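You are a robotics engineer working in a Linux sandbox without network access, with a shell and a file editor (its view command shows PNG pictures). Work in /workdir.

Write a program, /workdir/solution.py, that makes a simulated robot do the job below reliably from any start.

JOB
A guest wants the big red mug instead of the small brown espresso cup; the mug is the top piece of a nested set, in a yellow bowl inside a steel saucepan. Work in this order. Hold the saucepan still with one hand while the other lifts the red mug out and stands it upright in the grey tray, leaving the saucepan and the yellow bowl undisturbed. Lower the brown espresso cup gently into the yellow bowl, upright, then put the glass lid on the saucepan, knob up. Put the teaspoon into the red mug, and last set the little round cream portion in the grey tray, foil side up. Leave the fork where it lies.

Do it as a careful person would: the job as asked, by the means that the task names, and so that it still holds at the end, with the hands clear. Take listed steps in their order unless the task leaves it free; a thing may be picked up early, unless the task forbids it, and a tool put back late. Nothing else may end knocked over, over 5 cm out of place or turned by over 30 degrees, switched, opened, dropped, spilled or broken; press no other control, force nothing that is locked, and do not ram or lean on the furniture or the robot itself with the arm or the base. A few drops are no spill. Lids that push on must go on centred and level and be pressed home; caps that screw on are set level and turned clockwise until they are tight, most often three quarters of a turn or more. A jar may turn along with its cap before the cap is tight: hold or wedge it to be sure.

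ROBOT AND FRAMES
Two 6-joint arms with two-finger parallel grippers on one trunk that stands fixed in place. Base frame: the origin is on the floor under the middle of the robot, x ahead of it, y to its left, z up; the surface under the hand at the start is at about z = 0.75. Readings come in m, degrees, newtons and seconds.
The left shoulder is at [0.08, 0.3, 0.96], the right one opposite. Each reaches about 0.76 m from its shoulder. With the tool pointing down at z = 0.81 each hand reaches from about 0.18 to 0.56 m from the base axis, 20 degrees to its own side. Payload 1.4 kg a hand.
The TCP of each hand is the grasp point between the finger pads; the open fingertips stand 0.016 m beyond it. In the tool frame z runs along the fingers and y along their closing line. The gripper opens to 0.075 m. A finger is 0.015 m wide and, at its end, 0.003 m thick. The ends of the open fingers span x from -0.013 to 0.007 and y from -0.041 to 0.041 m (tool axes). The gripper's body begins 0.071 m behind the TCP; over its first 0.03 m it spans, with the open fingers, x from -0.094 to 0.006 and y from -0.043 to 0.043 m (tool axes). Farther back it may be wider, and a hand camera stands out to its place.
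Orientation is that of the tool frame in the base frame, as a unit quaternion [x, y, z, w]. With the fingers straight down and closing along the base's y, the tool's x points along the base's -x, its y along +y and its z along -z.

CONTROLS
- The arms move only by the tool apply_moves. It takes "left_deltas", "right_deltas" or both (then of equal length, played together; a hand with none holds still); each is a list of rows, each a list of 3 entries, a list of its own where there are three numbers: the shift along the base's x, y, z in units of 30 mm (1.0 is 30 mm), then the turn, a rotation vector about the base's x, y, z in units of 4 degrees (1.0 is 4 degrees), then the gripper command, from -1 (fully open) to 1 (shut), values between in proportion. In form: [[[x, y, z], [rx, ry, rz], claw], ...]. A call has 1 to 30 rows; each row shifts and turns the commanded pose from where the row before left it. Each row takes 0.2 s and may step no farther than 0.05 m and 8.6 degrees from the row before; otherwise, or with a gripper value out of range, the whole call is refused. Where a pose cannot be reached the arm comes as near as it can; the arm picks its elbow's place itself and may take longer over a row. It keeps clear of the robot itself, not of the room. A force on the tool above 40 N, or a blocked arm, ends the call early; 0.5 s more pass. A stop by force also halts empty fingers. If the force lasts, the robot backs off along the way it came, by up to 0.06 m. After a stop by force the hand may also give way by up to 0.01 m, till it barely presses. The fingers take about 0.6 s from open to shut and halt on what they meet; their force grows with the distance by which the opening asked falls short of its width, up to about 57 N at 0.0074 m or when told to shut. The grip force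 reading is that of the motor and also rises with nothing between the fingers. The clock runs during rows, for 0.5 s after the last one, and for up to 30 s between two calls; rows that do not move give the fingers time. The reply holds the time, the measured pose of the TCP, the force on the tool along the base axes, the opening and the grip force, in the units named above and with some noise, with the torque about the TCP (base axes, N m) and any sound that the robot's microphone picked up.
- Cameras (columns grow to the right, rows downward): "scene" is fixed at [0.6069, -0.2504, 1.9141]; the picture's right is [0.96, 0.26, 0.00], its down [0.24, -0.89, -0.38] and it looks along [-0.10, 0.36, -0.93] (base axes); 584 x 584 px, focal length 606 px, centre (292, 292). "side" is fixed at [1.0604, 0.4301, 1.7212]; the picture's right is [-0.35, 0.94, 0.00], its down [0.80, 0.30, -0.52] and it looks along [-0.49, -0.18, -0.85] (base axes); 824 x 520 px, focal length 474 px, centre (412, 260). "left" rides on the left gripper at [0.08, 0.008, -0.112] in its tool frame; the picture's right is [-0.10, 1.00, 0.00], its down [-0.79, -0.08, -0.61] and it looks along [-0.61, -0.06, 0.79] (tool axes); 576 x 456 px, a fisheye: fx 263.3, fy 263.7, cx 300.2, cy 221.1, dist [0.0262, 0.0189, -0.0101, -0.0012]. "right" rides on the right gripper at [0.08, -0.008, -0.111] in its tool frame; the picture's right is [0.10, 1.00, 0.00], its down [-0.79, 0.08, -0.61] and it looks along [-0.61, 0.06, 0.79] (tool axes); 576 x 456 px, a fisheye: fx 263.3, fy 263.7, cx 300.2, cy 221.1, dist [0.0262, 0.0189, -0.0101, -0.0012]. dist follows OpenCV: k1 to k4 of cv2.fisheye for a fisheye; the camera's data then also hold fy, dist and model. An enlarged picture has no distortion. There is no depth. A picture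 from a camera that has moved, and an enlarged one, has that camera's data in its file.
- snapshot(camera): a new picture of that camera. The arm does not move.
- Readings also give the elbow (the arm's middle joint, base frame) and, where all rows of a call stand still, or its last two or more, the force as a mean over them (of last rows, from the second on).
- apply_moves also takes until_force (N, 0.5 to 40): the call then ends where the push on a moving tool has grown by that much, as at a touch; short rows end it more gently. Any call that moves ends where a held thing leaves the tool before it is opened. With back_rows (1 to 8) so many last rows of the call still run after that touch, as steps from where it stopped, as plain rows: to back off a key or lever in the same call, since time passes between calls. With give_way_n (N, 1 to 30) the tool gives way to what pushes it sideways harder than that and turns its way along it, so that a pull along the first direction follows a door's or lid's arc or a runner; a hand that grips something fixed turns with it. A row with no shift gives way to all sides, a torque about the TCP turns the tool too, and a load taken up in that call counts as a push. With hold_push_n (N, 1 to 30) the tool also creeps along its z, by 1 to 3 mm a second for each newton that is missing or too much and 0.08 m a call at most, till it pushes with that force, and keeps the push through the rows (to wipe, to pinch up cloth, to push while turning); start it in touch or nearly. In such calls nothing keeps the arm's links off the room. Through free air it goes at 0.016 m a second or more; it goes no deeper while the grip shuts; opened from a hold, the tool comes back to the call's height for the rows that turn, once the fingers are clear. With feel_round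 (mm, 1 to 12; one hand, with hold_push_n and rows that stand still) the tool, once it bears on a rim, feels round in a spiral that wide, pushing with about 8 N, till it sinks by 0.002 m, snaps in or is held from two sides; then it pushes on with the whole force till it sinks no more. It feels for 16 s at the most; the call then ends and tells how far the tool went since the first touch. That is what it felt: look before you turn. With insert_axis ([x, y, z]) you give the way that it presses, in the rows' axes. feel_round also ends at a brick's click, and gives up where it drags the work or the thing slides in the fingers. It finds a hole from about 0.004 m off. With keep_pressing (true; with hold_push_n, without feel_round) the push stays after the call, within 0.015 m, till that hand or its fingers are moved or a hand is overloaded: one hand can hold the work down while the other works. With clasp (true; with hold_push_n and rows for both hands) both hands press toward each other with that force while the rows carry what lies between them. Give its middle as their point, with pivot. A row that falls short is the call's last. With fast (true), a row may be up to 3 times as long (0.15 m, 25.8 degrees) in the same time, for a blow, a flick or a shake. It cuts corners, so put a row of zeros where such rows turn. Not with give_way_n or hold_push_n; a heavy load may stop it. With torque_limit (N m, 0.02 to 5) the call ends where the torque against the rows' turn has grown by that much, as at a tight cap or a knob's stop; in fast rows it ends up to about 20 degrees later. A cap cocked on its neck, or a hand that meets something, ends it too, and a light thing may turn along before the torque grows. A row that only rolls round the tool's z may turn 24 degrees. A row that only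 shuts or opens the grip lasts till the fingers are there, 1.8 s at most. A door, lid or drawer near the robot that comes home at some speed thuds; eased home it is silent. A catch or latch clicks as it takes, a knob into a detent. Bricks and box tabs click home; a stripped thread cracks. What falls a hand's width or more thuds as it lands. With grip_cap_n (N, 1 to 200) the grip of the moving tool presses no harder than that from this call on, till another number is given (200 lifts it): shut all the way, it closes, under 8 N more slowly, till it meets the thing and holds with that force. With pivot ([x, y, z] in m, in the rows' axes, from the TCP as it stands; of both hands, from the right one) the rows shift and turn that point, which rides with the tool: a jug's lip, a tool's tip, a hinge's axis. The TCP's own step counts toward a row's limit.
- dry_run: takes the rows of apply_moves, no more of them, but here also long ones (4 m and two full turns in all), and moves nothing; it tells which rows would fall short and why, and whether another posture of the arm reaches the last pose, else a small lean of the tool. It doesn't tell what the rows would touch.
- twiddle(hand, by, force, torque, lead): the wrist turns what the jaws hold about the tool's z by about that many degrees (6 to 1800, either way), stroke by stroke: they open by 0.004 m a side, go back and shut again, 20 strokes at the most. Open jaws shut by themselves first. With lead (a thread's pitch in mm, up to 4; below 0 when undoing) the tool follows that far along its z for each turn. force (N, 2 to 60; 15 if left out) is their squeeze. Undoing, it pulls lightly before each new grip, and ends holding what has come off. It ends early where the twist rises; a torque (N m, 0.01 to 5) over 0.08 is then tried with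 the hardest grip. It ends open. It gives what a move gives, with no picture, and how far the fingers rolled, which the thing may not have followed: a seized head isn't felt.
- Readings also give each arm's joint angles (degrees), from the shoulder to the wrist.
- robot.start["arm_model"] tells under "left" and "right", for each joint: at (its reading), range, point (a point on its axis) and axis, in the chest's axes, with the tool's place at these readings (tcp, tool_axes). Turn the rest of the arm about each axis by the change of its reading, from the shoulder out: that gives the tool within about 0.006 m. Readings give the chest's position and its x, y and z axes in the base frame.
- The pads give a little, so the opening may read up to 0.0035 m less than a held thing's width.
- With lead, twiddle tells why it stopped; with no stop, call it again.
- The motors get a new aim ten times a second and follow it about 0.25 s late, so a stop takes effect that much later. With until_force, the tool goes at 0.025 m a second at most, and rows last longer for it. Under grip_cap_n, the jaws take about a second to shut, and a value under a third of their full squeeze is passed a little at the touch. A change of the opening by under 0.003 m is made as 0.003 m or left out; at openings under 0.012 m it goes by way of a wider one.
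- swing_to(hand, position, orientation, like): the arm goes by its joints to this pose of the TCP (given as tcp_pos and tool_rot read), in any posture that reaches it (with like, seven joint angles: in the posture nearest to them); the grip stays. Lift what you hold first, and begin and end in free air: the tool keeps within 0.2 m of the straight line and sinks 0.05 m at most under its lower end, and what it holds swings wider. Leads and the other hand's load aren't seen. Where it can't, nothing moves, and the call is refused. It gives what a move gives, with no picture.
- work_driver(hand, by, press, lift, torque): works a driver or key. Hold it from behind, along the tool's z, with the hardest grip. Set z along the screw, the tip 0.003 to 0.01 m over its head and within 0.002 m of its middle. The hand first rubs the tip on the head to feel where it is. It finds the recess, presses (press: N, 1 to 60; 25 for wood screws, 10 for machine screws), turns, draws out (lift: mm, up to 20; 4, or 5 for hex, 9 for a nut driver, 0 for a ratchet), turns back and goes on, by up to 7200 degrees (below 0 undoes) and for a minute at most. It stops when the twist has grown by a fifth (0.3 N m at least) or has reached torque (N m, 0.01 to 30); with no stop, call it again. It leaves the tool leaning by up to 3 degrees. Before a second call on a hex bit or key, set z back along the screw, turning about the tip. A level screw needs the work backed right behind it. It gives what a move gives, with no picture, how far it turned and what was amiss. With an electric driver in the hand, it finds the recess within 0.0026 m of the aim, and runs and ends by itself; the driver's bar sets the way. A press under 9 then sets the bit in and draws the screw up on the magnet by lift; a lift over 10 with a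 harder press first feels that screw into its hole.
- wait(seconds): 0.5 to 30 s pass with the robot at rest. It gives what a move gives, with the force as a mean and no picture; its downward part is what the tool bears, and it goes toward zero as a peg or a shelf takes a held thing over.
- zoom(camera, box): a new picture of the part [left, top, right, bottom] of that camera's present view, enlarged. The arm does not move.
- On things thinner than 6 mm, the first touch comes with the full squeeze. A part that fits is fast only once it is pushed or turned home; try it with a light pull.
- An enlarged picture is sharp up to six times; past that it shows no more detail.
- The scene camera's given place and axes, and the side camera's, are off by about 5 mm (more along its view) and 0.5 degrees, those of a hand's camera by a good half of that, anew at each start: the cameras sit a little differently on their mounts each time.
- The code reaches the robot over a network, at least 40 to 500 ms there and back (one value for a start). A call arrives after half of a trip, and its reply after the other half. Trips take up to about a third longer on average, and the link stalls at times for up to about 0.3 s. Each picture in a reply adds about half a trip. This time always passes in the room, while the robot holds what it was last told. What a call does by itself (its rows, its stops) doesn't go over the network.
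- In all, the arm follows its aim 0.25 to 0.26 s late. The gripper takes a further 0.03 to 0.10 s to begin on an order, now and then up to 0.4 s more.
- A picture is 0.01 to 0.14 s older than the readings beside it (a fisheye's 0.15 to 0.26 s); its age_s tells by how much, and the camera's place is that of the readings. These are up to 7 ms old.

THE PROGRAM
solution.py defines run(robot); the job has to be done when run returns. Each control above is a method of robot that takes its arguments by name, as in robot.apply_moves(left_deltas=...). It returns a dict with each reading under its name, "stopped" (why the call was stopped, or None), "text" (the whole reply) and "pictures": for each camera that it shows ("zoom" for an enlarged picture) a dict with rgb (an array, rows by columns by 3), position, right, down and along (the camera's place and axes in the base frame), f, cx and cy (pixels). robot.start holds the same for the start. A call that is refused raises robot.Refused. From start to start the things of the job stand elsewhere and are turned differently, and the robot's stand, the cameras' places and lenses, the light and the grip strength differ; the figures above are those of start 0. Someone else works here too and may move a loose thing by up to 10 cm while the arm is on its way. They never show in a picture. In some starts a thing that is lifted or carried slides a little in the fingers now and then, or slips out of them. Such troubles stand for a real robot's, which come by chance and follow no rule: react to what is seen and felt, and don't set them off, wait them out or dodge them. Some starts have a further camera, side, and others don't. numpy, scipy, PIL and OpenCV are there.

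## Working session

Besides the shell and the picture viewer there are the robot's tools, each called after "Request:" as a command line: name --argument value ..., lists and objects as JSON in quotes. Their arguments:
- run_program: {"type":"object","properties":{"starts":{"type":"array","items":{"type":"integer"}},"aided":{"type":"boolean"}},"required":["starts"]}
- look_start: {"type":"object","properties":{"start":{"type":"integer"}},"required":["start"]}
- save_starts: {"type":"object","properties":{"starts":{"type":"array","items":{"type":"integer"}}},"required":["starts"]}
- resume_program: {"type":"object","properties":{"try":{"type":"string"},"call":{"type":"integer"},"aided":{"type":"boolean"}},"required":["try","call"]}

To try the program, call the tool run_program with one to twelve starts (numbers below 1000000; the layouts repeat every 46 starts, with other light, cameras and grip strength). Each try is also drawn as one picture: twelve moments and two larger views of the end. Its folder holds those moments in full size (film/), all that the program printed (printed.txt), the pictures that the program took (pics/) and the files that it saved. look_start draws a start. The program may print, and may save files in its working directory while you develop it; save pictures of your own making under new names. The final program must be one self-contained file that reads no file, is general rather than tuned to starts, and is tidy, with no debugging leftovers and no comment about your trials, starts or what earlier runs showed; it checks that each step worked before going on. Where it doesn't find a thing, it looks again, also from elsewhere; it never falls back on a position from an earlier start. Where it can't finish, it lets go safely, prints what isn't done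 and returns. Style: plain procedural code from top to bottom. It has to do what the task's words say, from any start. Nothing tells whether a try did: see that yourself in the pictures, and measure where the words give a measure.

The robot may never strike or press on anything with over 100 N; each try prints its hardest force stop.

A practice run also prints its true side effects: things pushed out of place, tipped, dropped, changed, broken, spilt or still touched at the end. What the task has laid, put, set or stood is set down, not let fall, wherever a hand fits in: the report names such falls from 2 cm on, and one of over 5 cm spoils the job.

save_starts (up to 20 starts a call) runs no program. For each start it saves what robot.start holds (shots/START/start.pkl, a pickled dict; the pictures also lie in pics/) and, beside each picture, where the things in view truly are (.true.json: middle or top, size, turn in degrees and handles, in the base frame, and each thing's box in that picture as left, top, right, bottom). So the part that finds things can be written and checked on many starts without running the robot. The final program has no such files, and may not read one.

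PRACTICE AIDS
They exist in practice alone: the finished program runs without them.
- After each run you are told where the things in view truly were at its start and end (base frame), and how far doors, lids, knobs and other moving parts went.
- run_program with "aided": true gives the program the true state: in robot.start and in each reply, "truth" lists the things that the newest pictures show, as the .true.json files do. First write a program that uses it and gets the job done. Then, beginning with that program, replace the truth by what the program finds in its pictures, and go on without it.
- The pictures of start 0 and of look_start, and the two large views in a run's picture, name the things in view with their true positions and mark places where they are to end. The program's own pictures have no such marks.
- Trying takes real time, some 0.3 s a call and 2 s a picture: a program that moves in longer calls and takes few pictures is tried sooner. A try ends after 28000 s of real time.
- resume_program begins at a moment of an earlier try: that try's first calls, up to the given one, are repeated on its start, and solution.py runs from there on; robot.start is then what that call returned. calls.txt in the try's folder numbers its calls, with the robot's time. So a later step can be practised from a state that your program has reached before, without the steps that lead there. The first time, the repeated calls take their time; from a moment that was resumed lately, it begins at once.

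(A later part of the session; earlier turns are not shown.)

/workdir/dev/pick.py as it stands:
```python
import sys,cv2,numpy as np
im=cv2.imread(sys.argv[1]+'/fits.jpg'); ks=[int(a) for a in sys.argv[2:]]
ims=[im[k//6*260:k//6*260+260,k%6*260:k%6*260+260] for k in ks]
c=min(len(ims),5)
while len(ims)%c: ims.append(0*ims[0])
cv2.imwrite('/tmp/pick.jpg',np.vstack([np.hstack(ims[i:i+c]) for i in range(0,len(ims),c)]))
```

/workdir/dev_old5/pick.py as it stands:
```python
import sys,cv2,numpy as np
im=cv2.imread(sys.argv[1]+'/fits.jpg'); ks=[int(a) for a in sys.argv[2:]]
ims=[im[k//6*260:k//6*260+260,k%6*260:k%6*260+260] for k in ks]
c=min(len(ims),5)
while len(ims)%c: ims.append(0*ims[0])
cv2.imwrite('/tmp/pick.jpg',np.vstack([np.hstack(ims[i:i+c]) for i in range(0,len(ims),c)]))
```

Request:
run_program --starts '[1037,12,33,101,102,103,104,105,106,107]' --aided true

```text
start 1037: the program ran to its end; ended at 238 s after 131 calls; force stops 0; side effects: none; picture: runs/030_start1037/film.png
truly, at the start (base frame, m): saucepan middle [0.467, 0.13, 0.799], turned 180.0 degrees; red mug middle [0.526, 0.13, 0.823], turned -180.0 degrees; spoon tray middle [0.458, -0.26, 0.764], turned 110.0 degrees; yellow bowl middle [0.544, 0.13, 0.785], turned -180.0 degrees; espresso cup middle [0.475, 0.43, 0.78], turned -53.0 degrees; saucepan lid middle [0.818, 0.35, 0.779], turned -11.0 degrees; teaspoon middle [0.315, 0.349, 0.755], turned 168.0 degrees; cream portion middle [0.413, -0.006, 0.759], turned 170.0 degrees; fork middle [0.75, -0.15, 0.756], turned -180.0 degrees
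truly, at the end (base frame, m): saucepan middle [0.466, 0.131, 0.799], turned 180.0 degrees; red mug middle [0.439, -0.236, 0.802], turned 160.0 degrees; spoon tray middle [0.458, -0.26, 0.764], turned 110.0 degrees; yellow bowl middle [0.545, 0.131, 0.784], turned -165.0 degrees; espresso cup middle [0.475, 0.43, 0.78], turned -53.0 degrees; saucepan lid middle [0.818, 0.35, 0.779], turned -11.0 degrees; teaspoon middle [0.315, 0.349, 0.755], turned 168.0 degrees; cream portion middle [0.413, -0.006, 0.759], turned 170.0 degrees
Trouble: test drop of the mug
Trouble: the right hand does not see the tray where it was

start 12: the program ran to its end; ended at 213 s after 115 calls; force stops 0; side effects: none; picture: runs/030_start12/film.png
truly, at the start (base frame, m): saucepan middle [0.417, 0.18, 0.799], turned 180.0 degrees; red mug middle [0.476, 0.18, 0.823], turned -180.0 degrees; spoon tray middle [0.445, -0.169, 0.764], turned 84.0 degrees; yellow bowl middle [0.494, 0.18, 0.785], turned -180.0 degrees; espresso cup middle [0.485, 0.408, 0.78], turned -79.0 degrees; saucepan lid middle [0.675, 0.42, 0.779], turned -65.0 degrees; teaspoon middle [0.233, 0.465, 0.755], turned -14.0 degrees; cream portion middle [0.366, 0.023, 0.759], turned -2.0 degrees; fork middle [0.7, -0.1, 0.756], turned -180.0 degrees
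truly, at the end (base frame, m): saucepan middle [0.418, 0.183, 0.799], turned -180.0 degrees; red mug middle [0.441, -0.133, 0.802], turned 128.0 degrees; spoon tray middle [0.445, -0.169, 0.764], turned 84.0 degrees; yellow bowl middle [0.502, 0.189, 0.784], turned -167.0 degrees; espresso cup middle [0.485, 0.408, 0.78], turned -79.0 degrees; saucepan lid middle [0.675, 0.42, 0.779], turned -65.0 degrees; teaspoon middle [0.233, 0.465, 0.755], turned -14.0 degrees; cream portion middle [0.366, 0.023, 0.759], turned -2.0 degrees
Trouble: test drop of the mug

start 33: the program ran to its end; ended at 230 s after 122 calls; force stops 0; side effects: none; picture: runs/030_start33/film.png
truly, at the start (base frame, m): saucepan middle [0.417, 0.18, 0.799], turned 180.0 degrees; red mug middle [0.476, 0.18, 0.823], turned -180.0 degrees; spoon tray middle [0.406, -0.131, 0.764], turned -120.0 degrees; yellow bowl middle [0.494, 0.18, 0.785], turned -180.0 degrees; espresso cup middle [0.438, 0.435, 0.78], turned 143.0 degrees; saucepan lid middle [0.782, 0.412, 0.779], turned 100.0 degrees; teaspoon middle [0.228, 0.396, 0.755], turned 40.0 degrees; cream portion middle [0.211, -0.053, 0.759], turned 6.0 degrees; fork middle [0.7, -0.1, 0.756], turned -180.0 degrees
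truly, at the end (base frame, m): saucepan middle [0.416, 0.181, 0.799], turned 179.0 degrees; red mug middle [0.402, -0.105, 0.802], turned 149.0 degrees; spoon tray middle [0.406, -0.131, 0.764], turned -120.0 degrees; yellow bowl middle [0.501, 0.184, 0.784], turned -169.0 degrees; espresso cup middle [0.438, 0.435, 0.78], turned 143.0 degrees; saucepan lid middle [0.782, 0.412, 0.779], turned 100.0 degrees; teaspoon middle [0.228, 0.396, 0.755], turned 40.0 degrees; cream portion middle [0.211, -0.053, 0.759], turned 6.0 degrees
Trouble: test drop of the mug

start 101: the program ran to its end; ended at 230 s after 113 calls; force stops 0; side effects: none; picture: runs/030_start101/film.png
truly, at the start (base frame, m): saucepan middle [0.467, 0.13, 0.799], turned 180.0 degrees; red mug middle [0.526, 0.13, 0.823], turned -180.0 degrees; spoon tray middle [0.433, -0.294, 0.764], turned -88.0 degrees; yellow bowl middle [0.544, 0.13, 0.785], turned -180.0 degrees; espresso cup middle [0.466, 0.373, 0.78], turned -5.0 degrees; saucepan lid middle [0.729, 0.356, 0.779], turned 87.0 degrees; teaspoon middle [0.287, 0.376, 0.755], turned -82.0 degrees; cream portion middle [0.318, -0.078, 0.759], turned -165.0 degrees; fork middle [0.75, -0.15, 0.756], turned -180.0 degrees
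truly, at the end (base frame, m): saucepan middle [0.467, 0.129, 0.799], turned -180.0 degrees; red mug middle [0.402, -0.263, 0.802], turned 122.0 degrees; spoon tray middle [0.433, -0.294, 0.764], turned -89.0 degrees; yellow bowl middle [0.552, 0.133, 0.784], turned -172.0 degrees; espresso cup middle [0.466, 0.373, 0.78], turned -5.0 degrees; saucepan lid middle [0.729, 0.356, 0.779], turned 87.0 degrees; teaspoon middle [0.287, 0.376, 0.755], turned -82.0 degrees; cream portion middle [0.318, -0.078, 0.759], turned -165.0 degrees
Trouble: test drop of the mug

start 102: the program ran to its end; ended at 428 s after 289 calls; force stops 0; side effects: none; picture: runs/030_start102/film.png
truly, at the start (base frame, m): saucepan middle [0.467, 0.13, 0.799], turned 180.0 degrees; red mug middle [0.526, 0.13, 0.823], turned -180.0 degrees; spoon tray middle [0.431, -0.281, 0.764], turned 89.0 degrees; yellow bowl middle [0.544, 0.13, 0.785], turned -180.0 degrees; espresso cup middle [0.337, 0.435, 0.78], turned 173.0 degrees; saucepan lid middle [0.666, 0.362, 0.779], turned 30.0 degrees; teaspoon middle [0.447, 0.357, 0.755], turned -117.0 degrees; cream portion middle [0.268, -0.059, 0.759], turned 90.0 degrees; fork middle [0.75, -0.15, 0.756], turned -180.0 degrees
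truly, at the end (base frame, m): saucepan middle [0.467, 0.13, 0.799], turned 180.0 degrees; red mug middle [0.526, 0.13, 0.823], turned -180.0 degrees; spoon tray middle [0.431, -0.281, 0.764], turned 89.0 degrees; yellow bowl middle [0.544, 0.13, 0.785], turned -180.0 degrees; espresso cup middle [0.337, 0.435, 0.78], turned 173.0 degrees; saucepan lid middle [0.737, 0.365, 0.779], turned 30.0 degrees; teaspoon middle [0.447, 0.357, 0.755], turned -117.0 degrees; cream portion middle [0.268, -0.059, 0.759], turned 90.0 degrees
Trouble: the left hand does not get where it is sent
Trouble: the pan is not between the fingers
Trouble: the pan is not between the fingers
Trouble: the pan is not between the fingers
Trouble: the pan is not between the fingers
Trouble: the pan is not between the fingers
Trouble: the pan is not between the fingers
Trouble: the pan is not between the fingers
Not done: stand the red mug in the tray

start 103: the program ran to its end; ended at 396 s after 192 calls; force stops 0; side effects: none; picture: runs/030_start103/film.png
truly, at the start (base frame, m): saucepan middle [0.467, 0.13, 0.799], turned 180.0 degrees; red mug middle [0.526, 0.13, 0.823], turned -180.0 degrees; spoon tray middle [0.516, -0.3, 0.764], turned -175.0 degrees; yellow bowl middle [0.544, 0.13, 0.785], turned -180.0 degrees; espresso cup middle [0.386, 0.433, 0.78], turned -168.0 degrees; saucepan lid middle [0.783, 0.362, 0.779], turned 158.0 degrees; teaspoon middle [0.313, 0.322, 0.755], turned 148.0 degrees; cream portion middle [0.258, -0.036, 0.759], turned 116.0 degrees; fork middle [0.75, -0.15, 0.756], turned -180.0 degrees
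truly, at the end (base frame, m): saucepan middle [0.467, 0.132, 0.799], turned -180.0 degrees; red mug middle [0.502, -0.28, 0.802], turned 103.0 degrees; spoon tray middle [0.516, -0.3, 0.764], turned -175.0 degrees; yellow bowl middle [0.56, 0.133, 0.784], turned -162.0 degrees; espresso cup middle [0.386, 0.433, 0.78], turned -168.0 degrees; saucepan lid middle [0.783, 0.362, 0.779], turned 158.0 degrees; teaspoon middle [0.313, 0.322, 0.755], turned 148.0 degrees; cream portion middle [0.258, -0.036, 0.759], turned 116.0 degrees
Trouble: test drop of the mug
Trouble: the right hand has no way to the mug
Trouble: the right hand has no way to the mug
Trouble: the right hand has no way to the mug
Trouble: stopped in row 8 (right hand): the held thing left the tool; the commanded pose is now the measured one

start 104: the program ran to its end; ended at 224 s after 116 calls; force stops 0; side effects: none; picture: runs/030_start104/film.png
truly, at the start (base frame, m): saucepan middle [0.417, 0.18, 0.799], turned 180.0 degrees; red mug middle [0.476, 0.18, 0.823], turned -180.0 degrees; spoon tray middle [0.445, -0.169, 0.764], turned 84.0 degrees; yellow bowl middle [0.494, 0.18, 0.785], turned -180.0 degrees; espresso cup middle [0.485, 0.408, 0.78], turned -79.0 degrees; saucepan lid middle [0.675, 0.42, 0.779], turned -65.0 degrees; teaspoon middle [0.233, 0.465, 0.755], turned -14.0 degrees; cream portion middle [0.366, 0.023, 0.759], turned -2.0 degrees; fork middle [0.7, -0.1, 0.756], turned -180.0 degrees
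truly, at the end (base frame, m): saucepan middle [0.416, 0.18, 0.799], turned 179.0 degrees; red mug middle [0.437, -0.138, 0.802], turned 143.0 degrees; spoon tray middle [0.445, -0.169, 0.764], turned 84.0 degrees; yellow bowl middle [0.502, 0.184, 0.784], turned -169.0 degrees; espresso cup middle [0.485, 0.408, 0.78], turned -79.0 degrees; saucepan lid middle [0.675, 0.42, 0.779], turned -65.0 degrees; teaspoon middle [0.233, 0.465, 0.755], turned -14.0 degrees; cream portion middle [0.366, 0.023, 0.759], turned -2.0 degrees
Trouble: test drop of the mug

start 105: the program ran to its end; ended at 239 s after 111 calls; force stops 0; side effects: none; picture: runs/030_start105/film.png
truly, at the start (base frame, m): saucepan middle [0.467, 0.13, 0.799], turned 180.0 degrees; red mug middle [0.526, 0.13, 0.823], turned -180.0 degrees; spoon tray middle [0.467, -0.116, 0.764], turned -16.0 degrees; yellow bowl middle [0.544, 0.13, 0.785], turned -180.0 degrees; espresso cup middle [0.405, 0.406, 0.78], turned 98.0 degrees; saucepan lid middle [0.678, 0.355, 0.779], turned 95.0 degrees; teaspoon middle [0.308, 0.333, 0.755], turned -65.0 degrees; cream portion middle [0.27, -0.053, 0.759], turned -144.0 degrees; fork middle [0.75, -0.15, 0.756], turned -180.0 degrees
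truly, at the end (base frame, m): saucepan middle [0.467, 0.131, 0.799], turned 179.0 degrees; red mug middle [0.44, -0.085, 0.802], turned 160.0 degrees; spoon tray middle [0.467, -0.116, 0.764], turned -16.0 degrees; yellow bowl middle [0.555, 0.133, 0.784], turned -163.0 degrees; espresso cup middle [0.405, 0.406, 0.78], turned 98.0 degrees; saucepan lid middle [0.678, 0.355, 0.779], turned 95.0 degrees; teaspoon middle [0.308, 0.333, 0.755], turned -65.0 degrees; cream portion middle [0.27, -0.053, 0.759], turned -144.0 degrees
Trouble: test drop of the mug

start 106: the program ran to its end; ended at 264 s after 110 calls; force stops 0; side effects: none; picture: runs/030_start106/film.png
truly, at the start (base frame, m): saucepan middle [0.467, 0.13, 0.799], turned 180.0 degrees; red mug middle [0.526, 0.13, 0.823], turned -180.0 degrees; spoon tray middle [0.473, -0.266, 0.764], turned -78.0 degrees; yellow bowl middle [0.544, 0.13, 0.785], turned -180.0 degrees; espresso cup middle [0.564, 0.435, 0.78], turned -176.0 degrees; saucepan lid middle [0.767, 0.275, 0.779], turned -19.0 degrees; teaspoon middle [0.292, 0.303, 0.755], turned -71.0 degrees; cream portion middle [0.334, -0.067, 0.759], turned -31.0 degrees; fork middle [0.75, -0.15, 0.756], turned -180.0 degrees
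truly, at the end (base frame, m): saucepan middle [0.467, 0.131, 0.799], turned 180.0 degrees; red mug middle [0.462, -0.233, 0.802], turned 131.0 degrees; spoon tray middle [0.473, -0.266, 0.764], turned -78.0 degrees; yellow bowl middle [0.551, 0.136, 0.784], turned 144.0 degrees; espresso cup middle [0.564, 0.435, 0.78], turned -176.0 degrees; saucepan lid middle [0.767, 0.275, 0.779], turned -19.0 degrees; teaspoon middle [0.292, 0.303, 0.755], turned -71.0 degrees; cream portion middle [0.334, -0.067, 0.759], turned -31.0 degrees
Trouble: test drop of the mug

start 107: the program ran to its end; ended at 204 s after 108 calls; force stops 0; side effects: none; picture: runs/030_start107/film.png
truly, at the start (base frame, m): saucepan middle [0.467, 0.13, 0.799], turned 180.0 degrees; red mug middle [0.526, 0.13, 0.823], turned -180.0 degrees; spoon tray middle [0.48, -0.235, 0.764], turned -12.0 degrees; yellow bowl middle [0.544, 0.13, 0.785], turned -180.0 degrees; espresso cup middle [0.455, 0.363, 0.78], turned 7.0 degrees; saucepan lid middle [0.773, 0.313, 0.779], turned -23.0 degrees; teaspoon middle [0.333, 0.396, 0.755], turned -66.0 degrees; cream portion middle [0.283, -0.105, 0.759], turned 21.0 degrees; fork middle [0.75, -0.15, 0.756], turned -180.0 degrees
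truly, at the end (base frame, m): saucepan middle [0.467, 0.13, 0.799], turned 180.0 degrees; red mug middle [0.493, -0.203, 0.802], turned 144.0 degrees; spoon tray middle [0.48, -0.235, 0.764], turned -12.0 degrees; yellow bowl middle [0.55, 0.135, 0.784], turned -166.0 degrees; espresso cup middle [0.455, 0.363, 0.78], turned 7.0 degrees; saucepan lid middle [0.773, 0.313, 0.779], turned -23.0 degrees; teaspoon middle [0.333, 0.396, 0.755], turned -66.0 degrees; cream portion middle [0.283, -0.105, 0.759], turned 21.0 degrees
Trouble: test drop of the mug
```

```bash
cd /workdir; python3 dev/show.py runs/030* | cut -c1-1300; sed -n '/===== mug/,$p' runs/030_start102/dbg.txt | grep -v "LOOK S" | cut -c1-170 | head -48
```

```text
## 030_start101

=mug[19 16s] !![51] test drop of mug []; TROUBLE[51] test drop of mug; L S mug d8 q.90 7,-9,-73/-8,-3,-6 #16;  mug [.562 .155 .765] y-156 t17 | bowl [.553 .134 .753] y-166 t22; 
=mug[63 120s]  mug [.412 -.28 .754] y122 t0; END 223
## 030_start102

=mug[19 15s] TROUBLE[26] left hand does not get where it is sent; 
=mug[37 52s] L l pan d7 q.45 1,1,5/-2,0,1 #17; L l pan d4 q.41 1,-2,-1/1,1,-1 #18; L l pan d4 q.40 2,4,3/-0,0,0 #19; L l pan d4 q.78 0,2,-8/6,2,0 #20; TROUBLE[62] pan is not between fingers; L S lid d8 q.06 9,6,0/-0,-0,-0 #24;  lid [.737 .365 .75] y30 t0; 
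=mug[77 107s] L l pan d7 q.47 -4,-3,2/-2,1,0 #30; L l pan d4 q.39 -0,-0,-2/2,1,0 #31; L l pan d4 q.41 0,1,2/0,1,1 #32; L l pan d4 q.84 -2,2,-10/6,2,2 #33; TROUBLE[102] pan is not between fingers; 
=mug[115 165s] L l pan d7 q.46 -3,-0,4/-2,1,0 #42; L l pan d4 q.39 4,0,1/1,0,-1 #43; L l pan d4 q.42 3,1,2/-0,0,1 #44; L l pan d4 q.82 1,1,-7/6,2,-1 #45; TROUBLE[131] pan is not between fingers; 
=mug[144 210s] L l pan d7 q.47 -1,-3,5/-2,0,0 #54; L l pan d4 q.38 0,-1,-0/1,1,-1 #55; L l pan d4 q.44 1,1,2/-0,1,-1 #56; L l pan d4 q.81 -1,2,-7/6,1,1 #57; TROUBLE[167] pan is not between fingers; 
=mug[180 262s] L l pan d7 q.46 -4,-4,4/-2,1,0 #66; L l pan d4 q.41 4,-1,-2/2,0,-0 #67; L l pan d4 q.41 1,1,1/-0,0,1 #68; L l pan d4 q.77 0,1,-7/5,2,-0 #69; TROUBLE[202] pan is not between fingers; 
=mug[215 314s] L l pan d7 q.47 -1,-1,3/-1,0,0 #78; L l pan d4 q.41 -1,-0,4/-2,1,1 #79; L l pan d4 q.45 -2,-1,-0/-0,1,1 #80; L l pan d4 q.80 -1,2,-8/6,2,0 #81; TROUBLE[240] pan is not between fingers; 
=mug[253 370s] L l pan d7 q.44 0,-3,6/-2,0,1 #90; L l pan d4 q.41 5,0,-1/1,-0,-0 #91; L l pan d4 q.43 -0,-0,2/-0,1,0 #92; L l pan d4 q.77 -0,2,-8/6,2,-0 #93; TROUBLE[276] pan is not between fingers; END 423
## 030_start103

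=mug[19 15s] L l pan d4 q.85 1,2,7/0,-2,0 #9; !![50] test drop of mug []; TROUBLE[50] test drop of mug; L S mug d8 q.90 -12,-5,-105/-14,15,-7 #16;  mug [.543 .144 .777] y-171 t20 | bowl [.548 .136 .754] y-170 t16; 
=mug[63 106s] choose mug [('right', (-.52))]; grip right mug value -.52 [39. 63. 37. 26. -1. -5.]; grip right mug value -9.41 [46. 76. 6. 87. 2. 4.]; TROUBLE[69] right hand has no way to mug;  mug [.543 .147 .774] y-171 t24; 
=mug[79 140s] choose mug [('right', (-.54))]; grip right mug value -.54 [41. 64. 33. 29. 6. -6.]; grip right mug value -9.34 [42. 75. 6. 90. 8. .]; TROUBLE[85] right hand has no way to mug;  bowl [.55 .135 .753] y-168 t22; 
=mug[95 189s] choose mug [('right', (-.76))]; grip right mug value -.76 [42. 66. 30. 31. 7. -10.]; grip right mug value -9.34 [41. 76. 6. 87. 4. -10.]; TROUBLE[101] right hand has no way to mug; 
=mug[111 228s] choose mug [('right', (-.79))]; grip right mug value -.79 [42. 66. 29. 32. 5. -12.]; grip right mug value -.65 [41. 65. 34. 28. 2. -10.]; !![130] row 8 (right hand): held thing left tool; L S mug d8 q.90 25,6,-61/4,-11,-11 #46;  mug [.564 .156 .77] y171 t18 | bowl [.562 .132 .753] y-161 t22; 
=mug[143 301s] choose mug [('right', (-.55))]; grip right mug value -.55 [41. 68. 29. 26. . -17.]; grip right mug value -.90 [41. 70. 25. 30. 7. -7.]; H r mug d4 q.49 7,10,-2/3,1,-0 #56; H r mug d10 q.77 15,15,2/12,-12,-0 #57;  pan [.55 .132 .75] y-180 t0 | mug [.506 -.299 .754] y103 t0 | bowl [.56 .133 .753] y-162 t22; END 392
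## 030_start1037

=mug[19 16s] !![56] test drop of mug []; TROUBLE[56] test drop of mug; L S mug d8 q.93 11,4,-78/-8,0,-7 #16;  mug [.565 .154 .766] y-154 t14 | bowl [.553 .133 .753] y-165 t22; 
=mug[69 116s] grip right mug value -.18 [39. 69. 30. 24. -3. -13.]; L r tray d14 q.46 7,10,6/-1,-1,-2 #28; TROUBLE[91] right hand does not see tray where it was;  mug [.437 -.439 .815] y137 t4 | bowl [.545 .131 .753] y-165 t22; 
=mug[100 180s]  mug [.457 -.243 .754] y160 t0; END 233
## 030_start104

=mug[19 15s] !![54] test drop of mug []; TROUBLE[54] test drop of mug; L S mug d8 q.95 16,3,-76/-10,-6,-3 #16;  mug [.511 .205 .765] y-159 t18 | bowl [.503 .184 .753] y-168 t22; 
=mug[66 126s]  mug [.453 -.15 .754] y143 t0; END 220
## 030_start105

=mug[19 16s] !![53] test drop of mug []; TROUBLE[53] test drop of mug; L S mug d8 q.90 -1,-11,-68/-7,11,-5 #16;  mug [.571 .15 .767] y-156 t12 | bowl [.555 .131 .753] y-160 t22; 
=mug[65 130s] H r mug d4 q.71 9,9,-2/4,-4,-0 #24; L r tray d14 q.54 -0,-12,6/-1,0,-3 #26; L r tray d5 q.48 1,-0,-0/0,0,0 #28;  mug [.458 -.092 .754] y160 t0 | bowl [.555 .133 .753] y-163 t22; END 231
## 030_start106

=mug[19 16s] !![50] test drop of mug []; TROUBLE[50] test drop of mug; L S mug d8 q.90 18,4,-108/-15,10,-9 #16;  mug [.57 .154 .769] y-174 t17 | bowl [.554 .133 .753] y150 t22; 
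=mug[62 145s] choose mug [('right', (-.61))]; grip right mug value -.61 [41. 69. 25. 30. 6. -6.]; grip right mug value -.60 [41. 67. 30. 25. 5. -4.]; L r mug d4 q.78 7,8,-0/-1,1,-0 #23; H r mug d4 q.73 10,10,-3/6,-5,-0 #25;  mug [.475 -.248 .754] y131 t0 | bowl [.551 .136 .753] y144 t22; END 256
## 030_start107

=mug[19 15s] !![49] test drop of mug []; TROUBLE[49] test drop of mug; L S mug d8 q.94 -12,14,-84/-2,9,-7 #16;  mug [.545 .159 .771] y-170 t6 | bowl [.55 .135 .753] y-166 t22; 
=mug[61 105s]  mug [.509 -.214 .754] y144 t0; END 199
## 030_start12

=mug[19 15s] !![51] test drop of mug []; TROUBLE[51] test drop of mug; L S mug d8 q.96 7,-3,-92/-16,3,-5 #16;  mug [.505 .201 .773] y-167 t18 | bowl [.499 .186 .754] y-169 t16; 
=mug[63 112s] grip right mug value -.32 [48. 67. 31. 21. 1. -13.]; H r mug d4 q.70 10,8,-4/5,-3,0 #26; H r mug d10 q.76 11,10,-2/7,-5,-0 #27;  pan [.501 .183 .75] y-180 t0 | mug [.453 -.148 .754] y128 t0 | bowl [.502 .189 .753] y-167 t22; END 208
## 030_start33

=mug[19 16s] !![56] test drop of mug []; TROUBLE[56] test drop of mug; L S mug d8 q.90 6,-2,-107/-19,3,-6 #16;  mug [.497 .198 .775] y-173 t21 | bowl [.497 .185 .754] y-175 t16; 
=mug[68 122s] H r mug d4 q.40 4,4,2/0,0,0 #26; H r mug d10 q.65 16,22,-2/9,-5,0 #27;  mug [.419 -.115 .754] y149 t0 | bowl [.501 .184 .753] y-169 t22; END 224
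[19 15s] ===== mug
[19 15s] grip left pan value 2.31 [ 15.  49.  55.  72.  37. 104.]
[20 28s] jaws left 0.075 0.075 0.0
[20 28s] travel left height 0.979 0.938 space 0.047 1
[22 37s]  drive l 39 at [0.537 0.404 0.94 ] miss [-0.1 -1.9 -1.4] [-0.8  0.5 -0.3] bias [-1.  1.  1.] elb 35 F [-0.4, 0.1, 0.5] 
[23 37s] mount left [-0.8 -2.5 -1. ] 0.721293002612083
[23 37s] LOOK l pan doubt 0.014 q 0.59 [ 3.2 -6.6 -0.6] [ 2.4 -6.5  1.1] offset [0. 0. 0.] #8
[24 39s] jaws left 0.05 0.05 0.3
[24 39s] grip left pan value 2.41 [ 14.  48.  56.  77.  38. 103.]
[25 40s]  drive l 5 at [0.561 0.406 0.911] miss [-12.2  -5.1   1.6] [-1.   3.1  0.1] bias [-1. -1. -0.] elb 34 F [-8.1, -4.0, -2.4] 
[26 42s]  drive l 5 at [0.563 0.404 0.913] miss [-14.   -2.9  -0.2] [-1.1  3.1  0.1] bias [-13.  -6.   1.] elb 33 F [5.4, 3.0, -0.5] 
[26 42s] TROUBLE the left hand does not get where it is sent
[28 44s] travel left height 0.922 0.980 space 0.048 1
[30 52s]  drive l 37 at [0.078 0.654 0.981] miss [12.1  6.2 -0.8] [ 1.6 -3.8  0.5] bias [-13.  -6.   1.] elb 91 F [1.2, 2.8, 1.4] 
[37 52s] ===== mug
[37 52s] grip left pan value 2.32 [ 15.  49.  56.  71.  37. 104.]
[38 58s] jaws left 0.075 0.075 0.1
[38 58s] travel left height 0.980 0.938 space 0.047 1
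[40 67s]  drive l 39 at [0.533 0.4   0.938] miss [1.  1.3 0.5] [-0.3  0.3 -0.6] bias [-1. -0.  0.] elb 39 F [-7.9, -3.4, -2.2] 
[41 67s] mount left [-0.3 -3.2 -1.2] 0.7180142876672118
[41 67s] LOOK l pan doubt 0.014 q 0.58 [  3.7 -10.1  -1.9] [ 2.3 -6.6  1.4] offset [0. 0. 0.] #16
[42 69s] jaws left 0.05 0.05 0.1
[42 69s] grip left pan value 2.43 [ 14.  46.  59.  75.  38. 101.]
[43 70s]  drive l 5 at [0.547 0.403 0.913] miss [-1.4 -2.6 -0.1] [-0.4  0.4  0.5] bias [-0.  1.  1.] elb 38 F [0.1, -0.2, 1.6] 
[44 71s]  drive l 2 at [0.544 0.4   0.91 ] miss [2.3 0.8 3.3] [ 0.5 -0.7 -0.3] bias [-2. -2.  1.] elb 40 F [-5.0, -1.7, -2.3] 
[45 72s]  drive l 2 at [0.55  0.401 0.92 ] miss [-4.4 -0.1 -6.8] [-0.4  1.2  0.2] bias [ 1. -1.  4.] elb 38 F [9.8, 4.3, 2.2] 
[46 74s]  drive l 3 at [0.542 0.401 0.907] miss [4.1 0.2 6.3] [ 0.3 -1.1  0.2] bias [-4. -1. -3.] elb 40 F [-2.0, -1.4, -0.8] 
[47 74s] LOOK l pan doubt 0.007 q 0.45 [0.6 0.6 5.1] [-2.4  0.   1.4] offset [24. 18. -7.] #17
[48 76s]  drive l 6 at [0.545 0.383 0.887] miss [2.  1.4 1.9] [ 0.6 -0.7 -0.3] bias [-2. -2.  1.] elb 48 F [5.9, 3.6, 1.0] 
[49 77s]  drive l 3 at [0.55  0.384 0.893] miss [-2.7  0.8 -4. ] [-0.   0.6  0.2] bias [ 0. -0.  3.] elb 47 F [2.2, 1.2, -0.1] 
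[50 78s]  drive l 3 at [0.545 0.385 0.886] miss [1.7 0.3 2.8] [-0.1 -0.4 -0. ] bias [-2.  1. -1.] elb 49 F [2.9, 1.5, 0.7] 
[51 79s]  drive l 2 at [0.546 0.385 0.888] miss [1.1 0.1 0.5] [-0.  -0.2  0. ] bias [-0.  1.  1.] elb 48 F [-5.2, -2.0, -2.6] 
[52 79s] LOOK l pan doubt 0.004 q 0.41 [ 1.1 -1.5 -1.3] [ 1.4  0.7 -0.6] offset [24. 18. -7.] #18
[53 82s]  drive l 7 at [0.548 0.372 0.861] miss [-0.2 -2.2 -1. ] [ 0.1  0.1 -0.2] bias [1. 1. 2.] elb 55 F [4.8, 1.9, 0.7] 
[54 83s]  drive l 2 at [0.548 0.37  0.859] miss [-0.   0.5  1.1] [-0.1 -0.1 -0.3] bias [ 0. -1.  1.] elb 56 F [3.6, 1.1, 0.4] 
[55 83s] LOOK l pan doubt 0.004 q 0.40 [2.2 3.5 2.7] [-0.3  0.3  0.4] offset [24. 18. -7.] #19
[56 85s]  drive l 6 at [0.547 0.362 0.837] miss [ 1.1  0.8 -0.4] [ 0.1 -0.2  0.1] bias [ 0. -1.  2.] elb 59 F [-2.5, -0.6, 0.8] 
[57 85s] LOOK l pan doubt 0.004 q 0.78 [ 0.   1.7 -7.9] [5.6 1.8 0.3] offset [24. 18. -7.] #20
[58 88s]  drive l 8 at [0.549 0.362 0.834] miss [-0.4 -0.1  2.6] [ 0.2  0.2 -0.1] bias [ 2. -0.  2.] elb 57 F [1.1, 1.0, -1.9] 
[59 88s]  drive l 2 at [0.549 0.362 0.838] miss [-0.9  0.3 -1.4] [-0.3  0.3  0.1] bias [ 1. -0.  4.] elb 57 F [-1.1, 0.9, -2.1] 
[60 89s]  drive l 2 at [0.55  0.362 0.841] miss [-1.9 -0.1 -4.1] [-0.2  0.4  0.1] bias [0. 0. 3.] elb 56 F [-1.3, -1.0, 0.2] 
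[61 93s] jaws left 0 0.0 11.4
[62 94s] jaws left 0 0.0 11.5
[62 94s] TROUBLE the pan is not between the fingers
[64 96s] jaws left 0.025 0.025 0.0
[65 98s]  drive l 11 at [0.55  0.374 0.895] miss [-2.1  1.4 -1.3] [-0.1  0.6 -0. ] bias [ 2. -0.  2.] elb 44 F [-6.1, -1.9, -2.0] contact
[66 100s] travel left height 0.917 0.980 space 0.048 1
[68 107s]  drive l 33 at [0.092 0.66  0.981] miss [-2.3  0.4 -1.2] [0.3 0.1 0.2] bias [ 2. -0.  2.] elb 91 F [1.4, 3.6, 1.8] 
```

```bash
cd /workdir; sed -n '1,/===== mug/p' runs/030_start102/dbg.txt | grep LOOK | cut -c1-170; python3 dev/pick.py runs/030_start102 0 1 2 3 4 8; cat /tmp/t6.py dev/data.py; ls shots | wc -l
```

```text
[6 15s] LOOK S pan doubt 0.008 q 0.81 [-0.8 -1.5  0. ] [0.  0.  0.2] offset [11.  6. -1.] #0
[7 15s] LOOK S pan doubt 0.008 q 0.82 [ 0. -0.  0.] [-0. -0.  0.] offset [13.  8. -1.] #1
[9 15s] LOOK S mug doubt 0.008 q 0.89 [ 9.2 -0.4  0. ] [-6.4 -4.6 93.1] offset [12.  7. -0.] #2
[11 15s] LOOK S tray doubt 0.008 q 0.95 [-1.9  0.5  0. ] [-0.2 -0.2 -0.6] offset [15.  4.  0.] #3
[13 15s] LOOK S lid doubt 0.008 q 0.70 [-0.4  0.9  0. ] [-0.1 -0.3  0. ] offset [14. 11.  0.] #4
[15 15s] LOOK S cup doubt 0.008 q 0.94 [-1.4 -1.4  0. ] [ 0.1 -0.2  0. ] offset [9. 9. 0.] #5
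[17 15s] LOOK S cream doubt 0.008 q 0.95 [ 0.2 -0.6  0. ] [-0.  0.  0.] offset [12.  4.  0.] #6
[19 15s] LOOK S spoon doubt 0.008 q 0.78 [ 0.6 -0.1  0. ] [ 0.1 -0.  -1. ] offset [12.  9. -1.] #7
exec(open('/workdir/dev/env.py').read()); exec(open('/workdir/dev/data.py').read()); exec(open('/workdir/dev/p6_job.py').read())
for f in DATA[int(sys.argv[1])::3]:
    d=use(f); RISE.clear(); o='%d:'%(int(f.split('start')[1][:3])%46)
    for n in TOPS:
        _LOG.clear()
        try: find(n); e=apart(THING[n],d['truth'][n])*1e3
        except Trouble: e=-1
        if n in('cup','cream') or len(_LOG)>2 or not 0<e<22: o+=' %s %s e%.0f'%(n,','.join('%.0f'%(100*x['quality']) for x in _LOG),e)
    # false positives
    for n in('cup','cream'):
        v=fixed_view('scene',glance('scene')); hide(v,THING[n],BULK[n]*1.3); _LOG.clear(); keep=THING.pop(n)
        for g in spot(v,n,.002): examine('scene',n,g)
        THING[n]=keep; o+=' F%.0f'%(100*max(x['quality'] for x in _LOG))
    print(o,end='; ',flush=True)
def mosaic(d):
    H,W=d['scene']['rgb'].shape[:2]
    p=dict(d['scene']); k=W/(W//3)
    big=cv2.resize(np.asarray(p['rgb']),None,fx=k,fy=k,interpolation=cv2.INTER_CUBIC)
    for box,t in d['tiles']:
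        x,y=int(round(box[0]*k)),int(round(box[1]*k)); t=np.asarray(t['rgb'])
        h,w=big[y:y+H,x:x+W].shape[:2]; big[y:y+h,x:x+w]=t[:h,:w]
    p.update(rgb=big,f=p['f']*k,cx=p['cx']*k,cy=p['cy']*k)
    return p
DATA=sorted(glob.glob('/workdir/runs/01[89]_*/data.pkl'))
class Fake:
    def __init__(s,d):
        s.d=d; s.start=dict(d['NOW0'],pictures=d['start']); s.big=mosaic(d); s.n=0
    def snapshot(s,camera): s.n+=1; return dict(pictures={camera:s.d[camera]},text='',stopped=None)
    def zoom(s,camera,box):
        s.n+=1
        p=dict(s.d[camera]); src=s.big if camera=='scene' else p; k0=src['f']/p['f']; k=584/(box[2]-box[0])
        M=np.array([[k/k0,0,-box[0]*k+.5*k/k0-.5],[0,k/k0,-box[1]*k+.5*k/k0-.5]])
        p.update(rgb=cv2.warpAffine(np.asarray(src['rgb']),M,(584,584),flags=cv2.INTER_CUBIC),f=p['f']*k,cx=(p['cx']-box[0])*k,cy=(p['cy']-box[1])*k)
        return dict(pictures={'zoom':p},text='',stopped=None)
def use(f):
    global ROBOT
    d=pickle.load(open(f,'rb')); ROBOT=Fake(d); NOW.update(d['NOW']); HAND.update(d['HAND']); THING.clear(); _TRUTH.clear(); _TRUTH.update(d['truth']); _LOG.clear(); _IMS.clear()
    return d
60
```

View /tmp/pick.jpg

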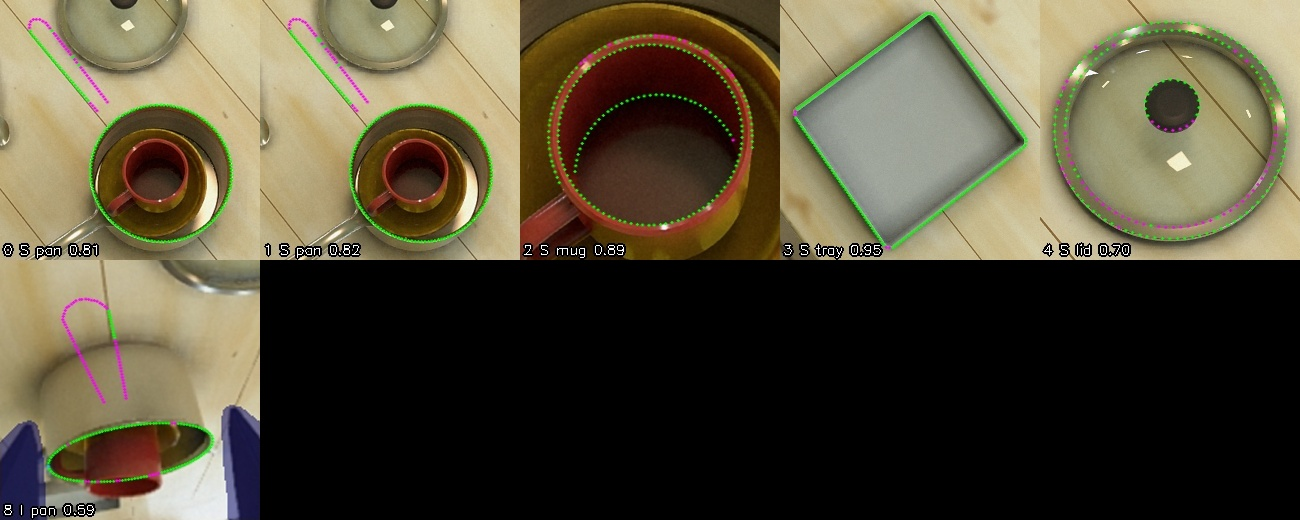

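```bash
cd /workdir; ls; ls dev; wc -l dev/p*.py; cat dev/p1_base.py
```

```text
banked_029.py
dev
dev_old1
dev_old2
dev_old3
dev_old4
dev_old5
pics
runs
shots
solution.py
start0
build.py
cal0.npy
data.py
dbg.py
ed.py
env.py
g1.png
g2.png
grid.py
gt.py
kin.py
lib.py
logs.py
mont.py
mot0.py
old
p1_base.py
p2_move.py
p3_see.py
p3b_find.py
p4_plan.py
p5_grips.py
p6_job.py
pick.py
show.py
show.sh
tab.py
tab.txt
x_collect.py
x_drop.py
x_dropmug.py
x_dry.py
x_lift.py
x_peer.py
x_spoon.py
  156 dev/p1_base.py
  137 dev/p2_move.py
  238 dev/p3_see.py
  328 dev/p3b_find.py
  204 dev/p4_plan.py
   98 dev/p5_grips.py
  309 dev/p6_job.py
    6 dev/pick.py
 1476 total
"""Swap the red mug for the espresso cup in the nested set, then serve spoon and cream.

The fixed cameras find the things; each hand's own camera then guides the last centimetres.
Poses are 4 x 4 matrices in the base frame, lengths are in metres.
"""
import cv2
import numpy as np
from scipy.spatial.transform import Rotation

TABLE = 0.75
OPEN = 0.075
SIDE = {'left': 1, 'right': -1}

NOW = {}       # the newest readings
HAND = {}      # what is known of each hand: its aim, its errors, what it holds
THING = {}     # pose of each thing that has been found
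ROBOT = None


class Trouble(Exception):
    """A step went wrong and has to be begun again."""


# ---------------------------------------------------------------- geometry

def shift(x=0., y=0., z=0.):
    x, y, z = np.broadcast_arrays(x, y, z)
    T = np.tile(np.eye(4), x.shape + (1, 1))
    T[..., :3, 3] = np.stack([x, y, z], -1)
    return T


def turn(vector):
    vector = np.asarray(vector, float)
    T = np.tile(np.eye(4), vector.shape[:-1] + (1, 1))
    T[..., :3, :3] = Rotation.from_rotvec(vector.reshape(-1, 3)).as_matrix().reshape(vector.shape + (3,))
    return T


def pose_of(position, quaternion):
    return shift(*position) @ turn(Rotation.from_quat(quaternion).as_rotvec())


def spin(axis, degrees):
    return turn(np.multiply.outer(np.radians(degrees), np.eye(3)['xyz'.index(axis)]))


def nudge(T, by):
    """T shifted by the first three numbers and turned about its own origin by the last three."""
    by = np.asarray(by, float)
    moved = turn(by[..., 3:]) @ T
    moved[..., :3, 3] = T[..., :3, 3] + by[..., :3]
    return moved


def gap(A, B):
    """The six numbers that nudge A to B."""
    R = B[..., :3, :3] @ np.swapaxes(A[..., :3, :3], -1, -2)
    vector = Rotation.from_matrix(R.reshape(-1, 3, 3)).as_rotvec().reshape(R.shape[:-1])
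    return np.concatenate([B[..., :3, 3] - A[..., :3, 3], vector], -1)


def apply(T, points):
    return points @ np.swapaxes(T[..., :3, :3], -1, -2) + T[..., None, :3, 3]


def length(v):
    return np.linalg.norm(v, axis=-1)


def apart(A, B):
    """The distance between two poses as seen from above."""
    return length(A[..., :2, 3] - B[..., :2, 3])


def tilt(T):
    return np.degrees(np.arccos(np.clip(T[..., 2, 2], -1, 1)))


def heading(T):
    return np.degrees(np.arctan2(T[..., 1, 0], T[..., 0, 0]))


def levelled(T):
    axis = np.cross(T[..., :3, 2], [0, 0, 1])
    axis = axis * (np.radians(tilt(T)) / (length(axis) + 1e-12))[..., None]
    return nudge(T, np.concatenate([0 * axis, axis], -1))


def combos(*values):
    return [v.ravel() for v in np.meshgrid(*values, indexing='ij')]


def ring(radius, z, count=72):
    a = np.arange(count) * 2 * np.pi / count
    return np.c_[radius * np.cos(a), radius * np.sin(a), np.full(count, z)]


def pointing(towards, pitch):
    """Tool axes with the fingers swung from straight down by pitch toward a compass direction."""
    return spin('z', towards) @ spin('y', 180 - np.asarray(pitch, float))


# ---------------------------------------------------------------- arm model
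# Joints: bearing, shoulder, elbow, wrist pitch, wrist yaw, roll.

SHOULDER_OUT, UPPER_ARM, FOREARM, WRIST = .02, .264, .2522, .074
WRIST_TO_TCP = np.array([.044, 0, .1664])
LOWEST = np.radians([-140, -88, 6, -74.2, -88, -118])
HIGHEST = np.radians([140, 118, 161, 101.8, 88, 118])


def arm_base(hand):
    return np.array([.06, .3 * SIDE[hand], .96])


def swung(hand, degrees):
    """A turn about the arm's first joint."""
    return shift(*arm_base(hand)) @ spin('z', degrees) @ shift(*-arm_base(hand))


def arm_points(hand, q):
    """Shoulder, elbow, wrist joint and wrist centre."""
    lean = np.cumsum(q[..., 1:4], -1)
    links = np.array([UPPER_ARM, FOREARM, WRIST])
    zero = 0 * lean[..., :1]
    out = SHOULDER_OUT + np.cumsum(np.concatenate([zero, links * np.sin(lean)], -1), -1)
    up = np.cumsum(np.concatenate([zero, links * np.cos(lean)], -1), -1)
    return arm_base(hand) + np.stack([out * np.cos(q[..., :1]), out * np.sin(q[..., :1]), up], -1)


def forward(hand, q):
    d = np.degrees(q)
    T = spin('z', d[..., 0]) @ spin('y', d[..., 1:4].sum(-1)) @ spin('x', d[..., 4]) @ spin('z', d[..., 5])
    T[..., :3, 3] = arm_points(hand, q)[..., 3, :] + T[..., :3, :3] @ WRIST_TO_TCP
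    return T


def inverse(hand, T):
    """Joint angles for tool poses, and how far (radians) they are from the nearest limit."""
    R = T[..., :3, :3]
    centre = T[..., :3, 3] - R @ WRIST_TO_TCP - arm_base(hand)
    bearing = np.arctan2(centre[..., 1], centre[..., 0])
    c, s = np.cos(bearing)[..., None], np.sin(bearing)[..., None]
    ahead, across = c * R[..., 0, :] + s * R[..., 1, :], c * R[..., 1, :] - s * R[..., 0, :]
    lean = np.arctan2(ahead[..., 2], R[..., 2, 2]) % (2 * np.pi)
    out = length(centre[..., :2]) - SHOULDER_OUT - WRIST * np.sin(lean)
    up = centre[..., 2] - WRIST * np.cos(lean)
    cosine = (out ** 2 + up ** 2 - UPPER_ARM ** 2 - FOREARM ** 2) / (2 * UPPER_ARM * FOREARM)
    elbow = np.arccos(np.clip(cosine, -1, np.cos(LOWEST[2])))
    shoulder = np.arctan2(out, up) - np.arctan2(FOREARM * np.sin(elbow), UPPER_ARM + FOREARM * np.cos(elbow))
    q = np.stack([bearing, shoulder, elbow, lean - shoulder - elbow, -np.arcsin(np.clip(across[..., 2], -1, 1)),
                  np.arctan2(across[..., 0], across[..., 1])], -1)
    spare = np.minimum(q - LOWEST, HIGHEST - q)
    spare[..., 2] = np.minimum(HIGHEST[2] - elbow, 1.2 * (np.cos(LOWEST[2]) - cosine))
    return q, spare.min(-1)
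```

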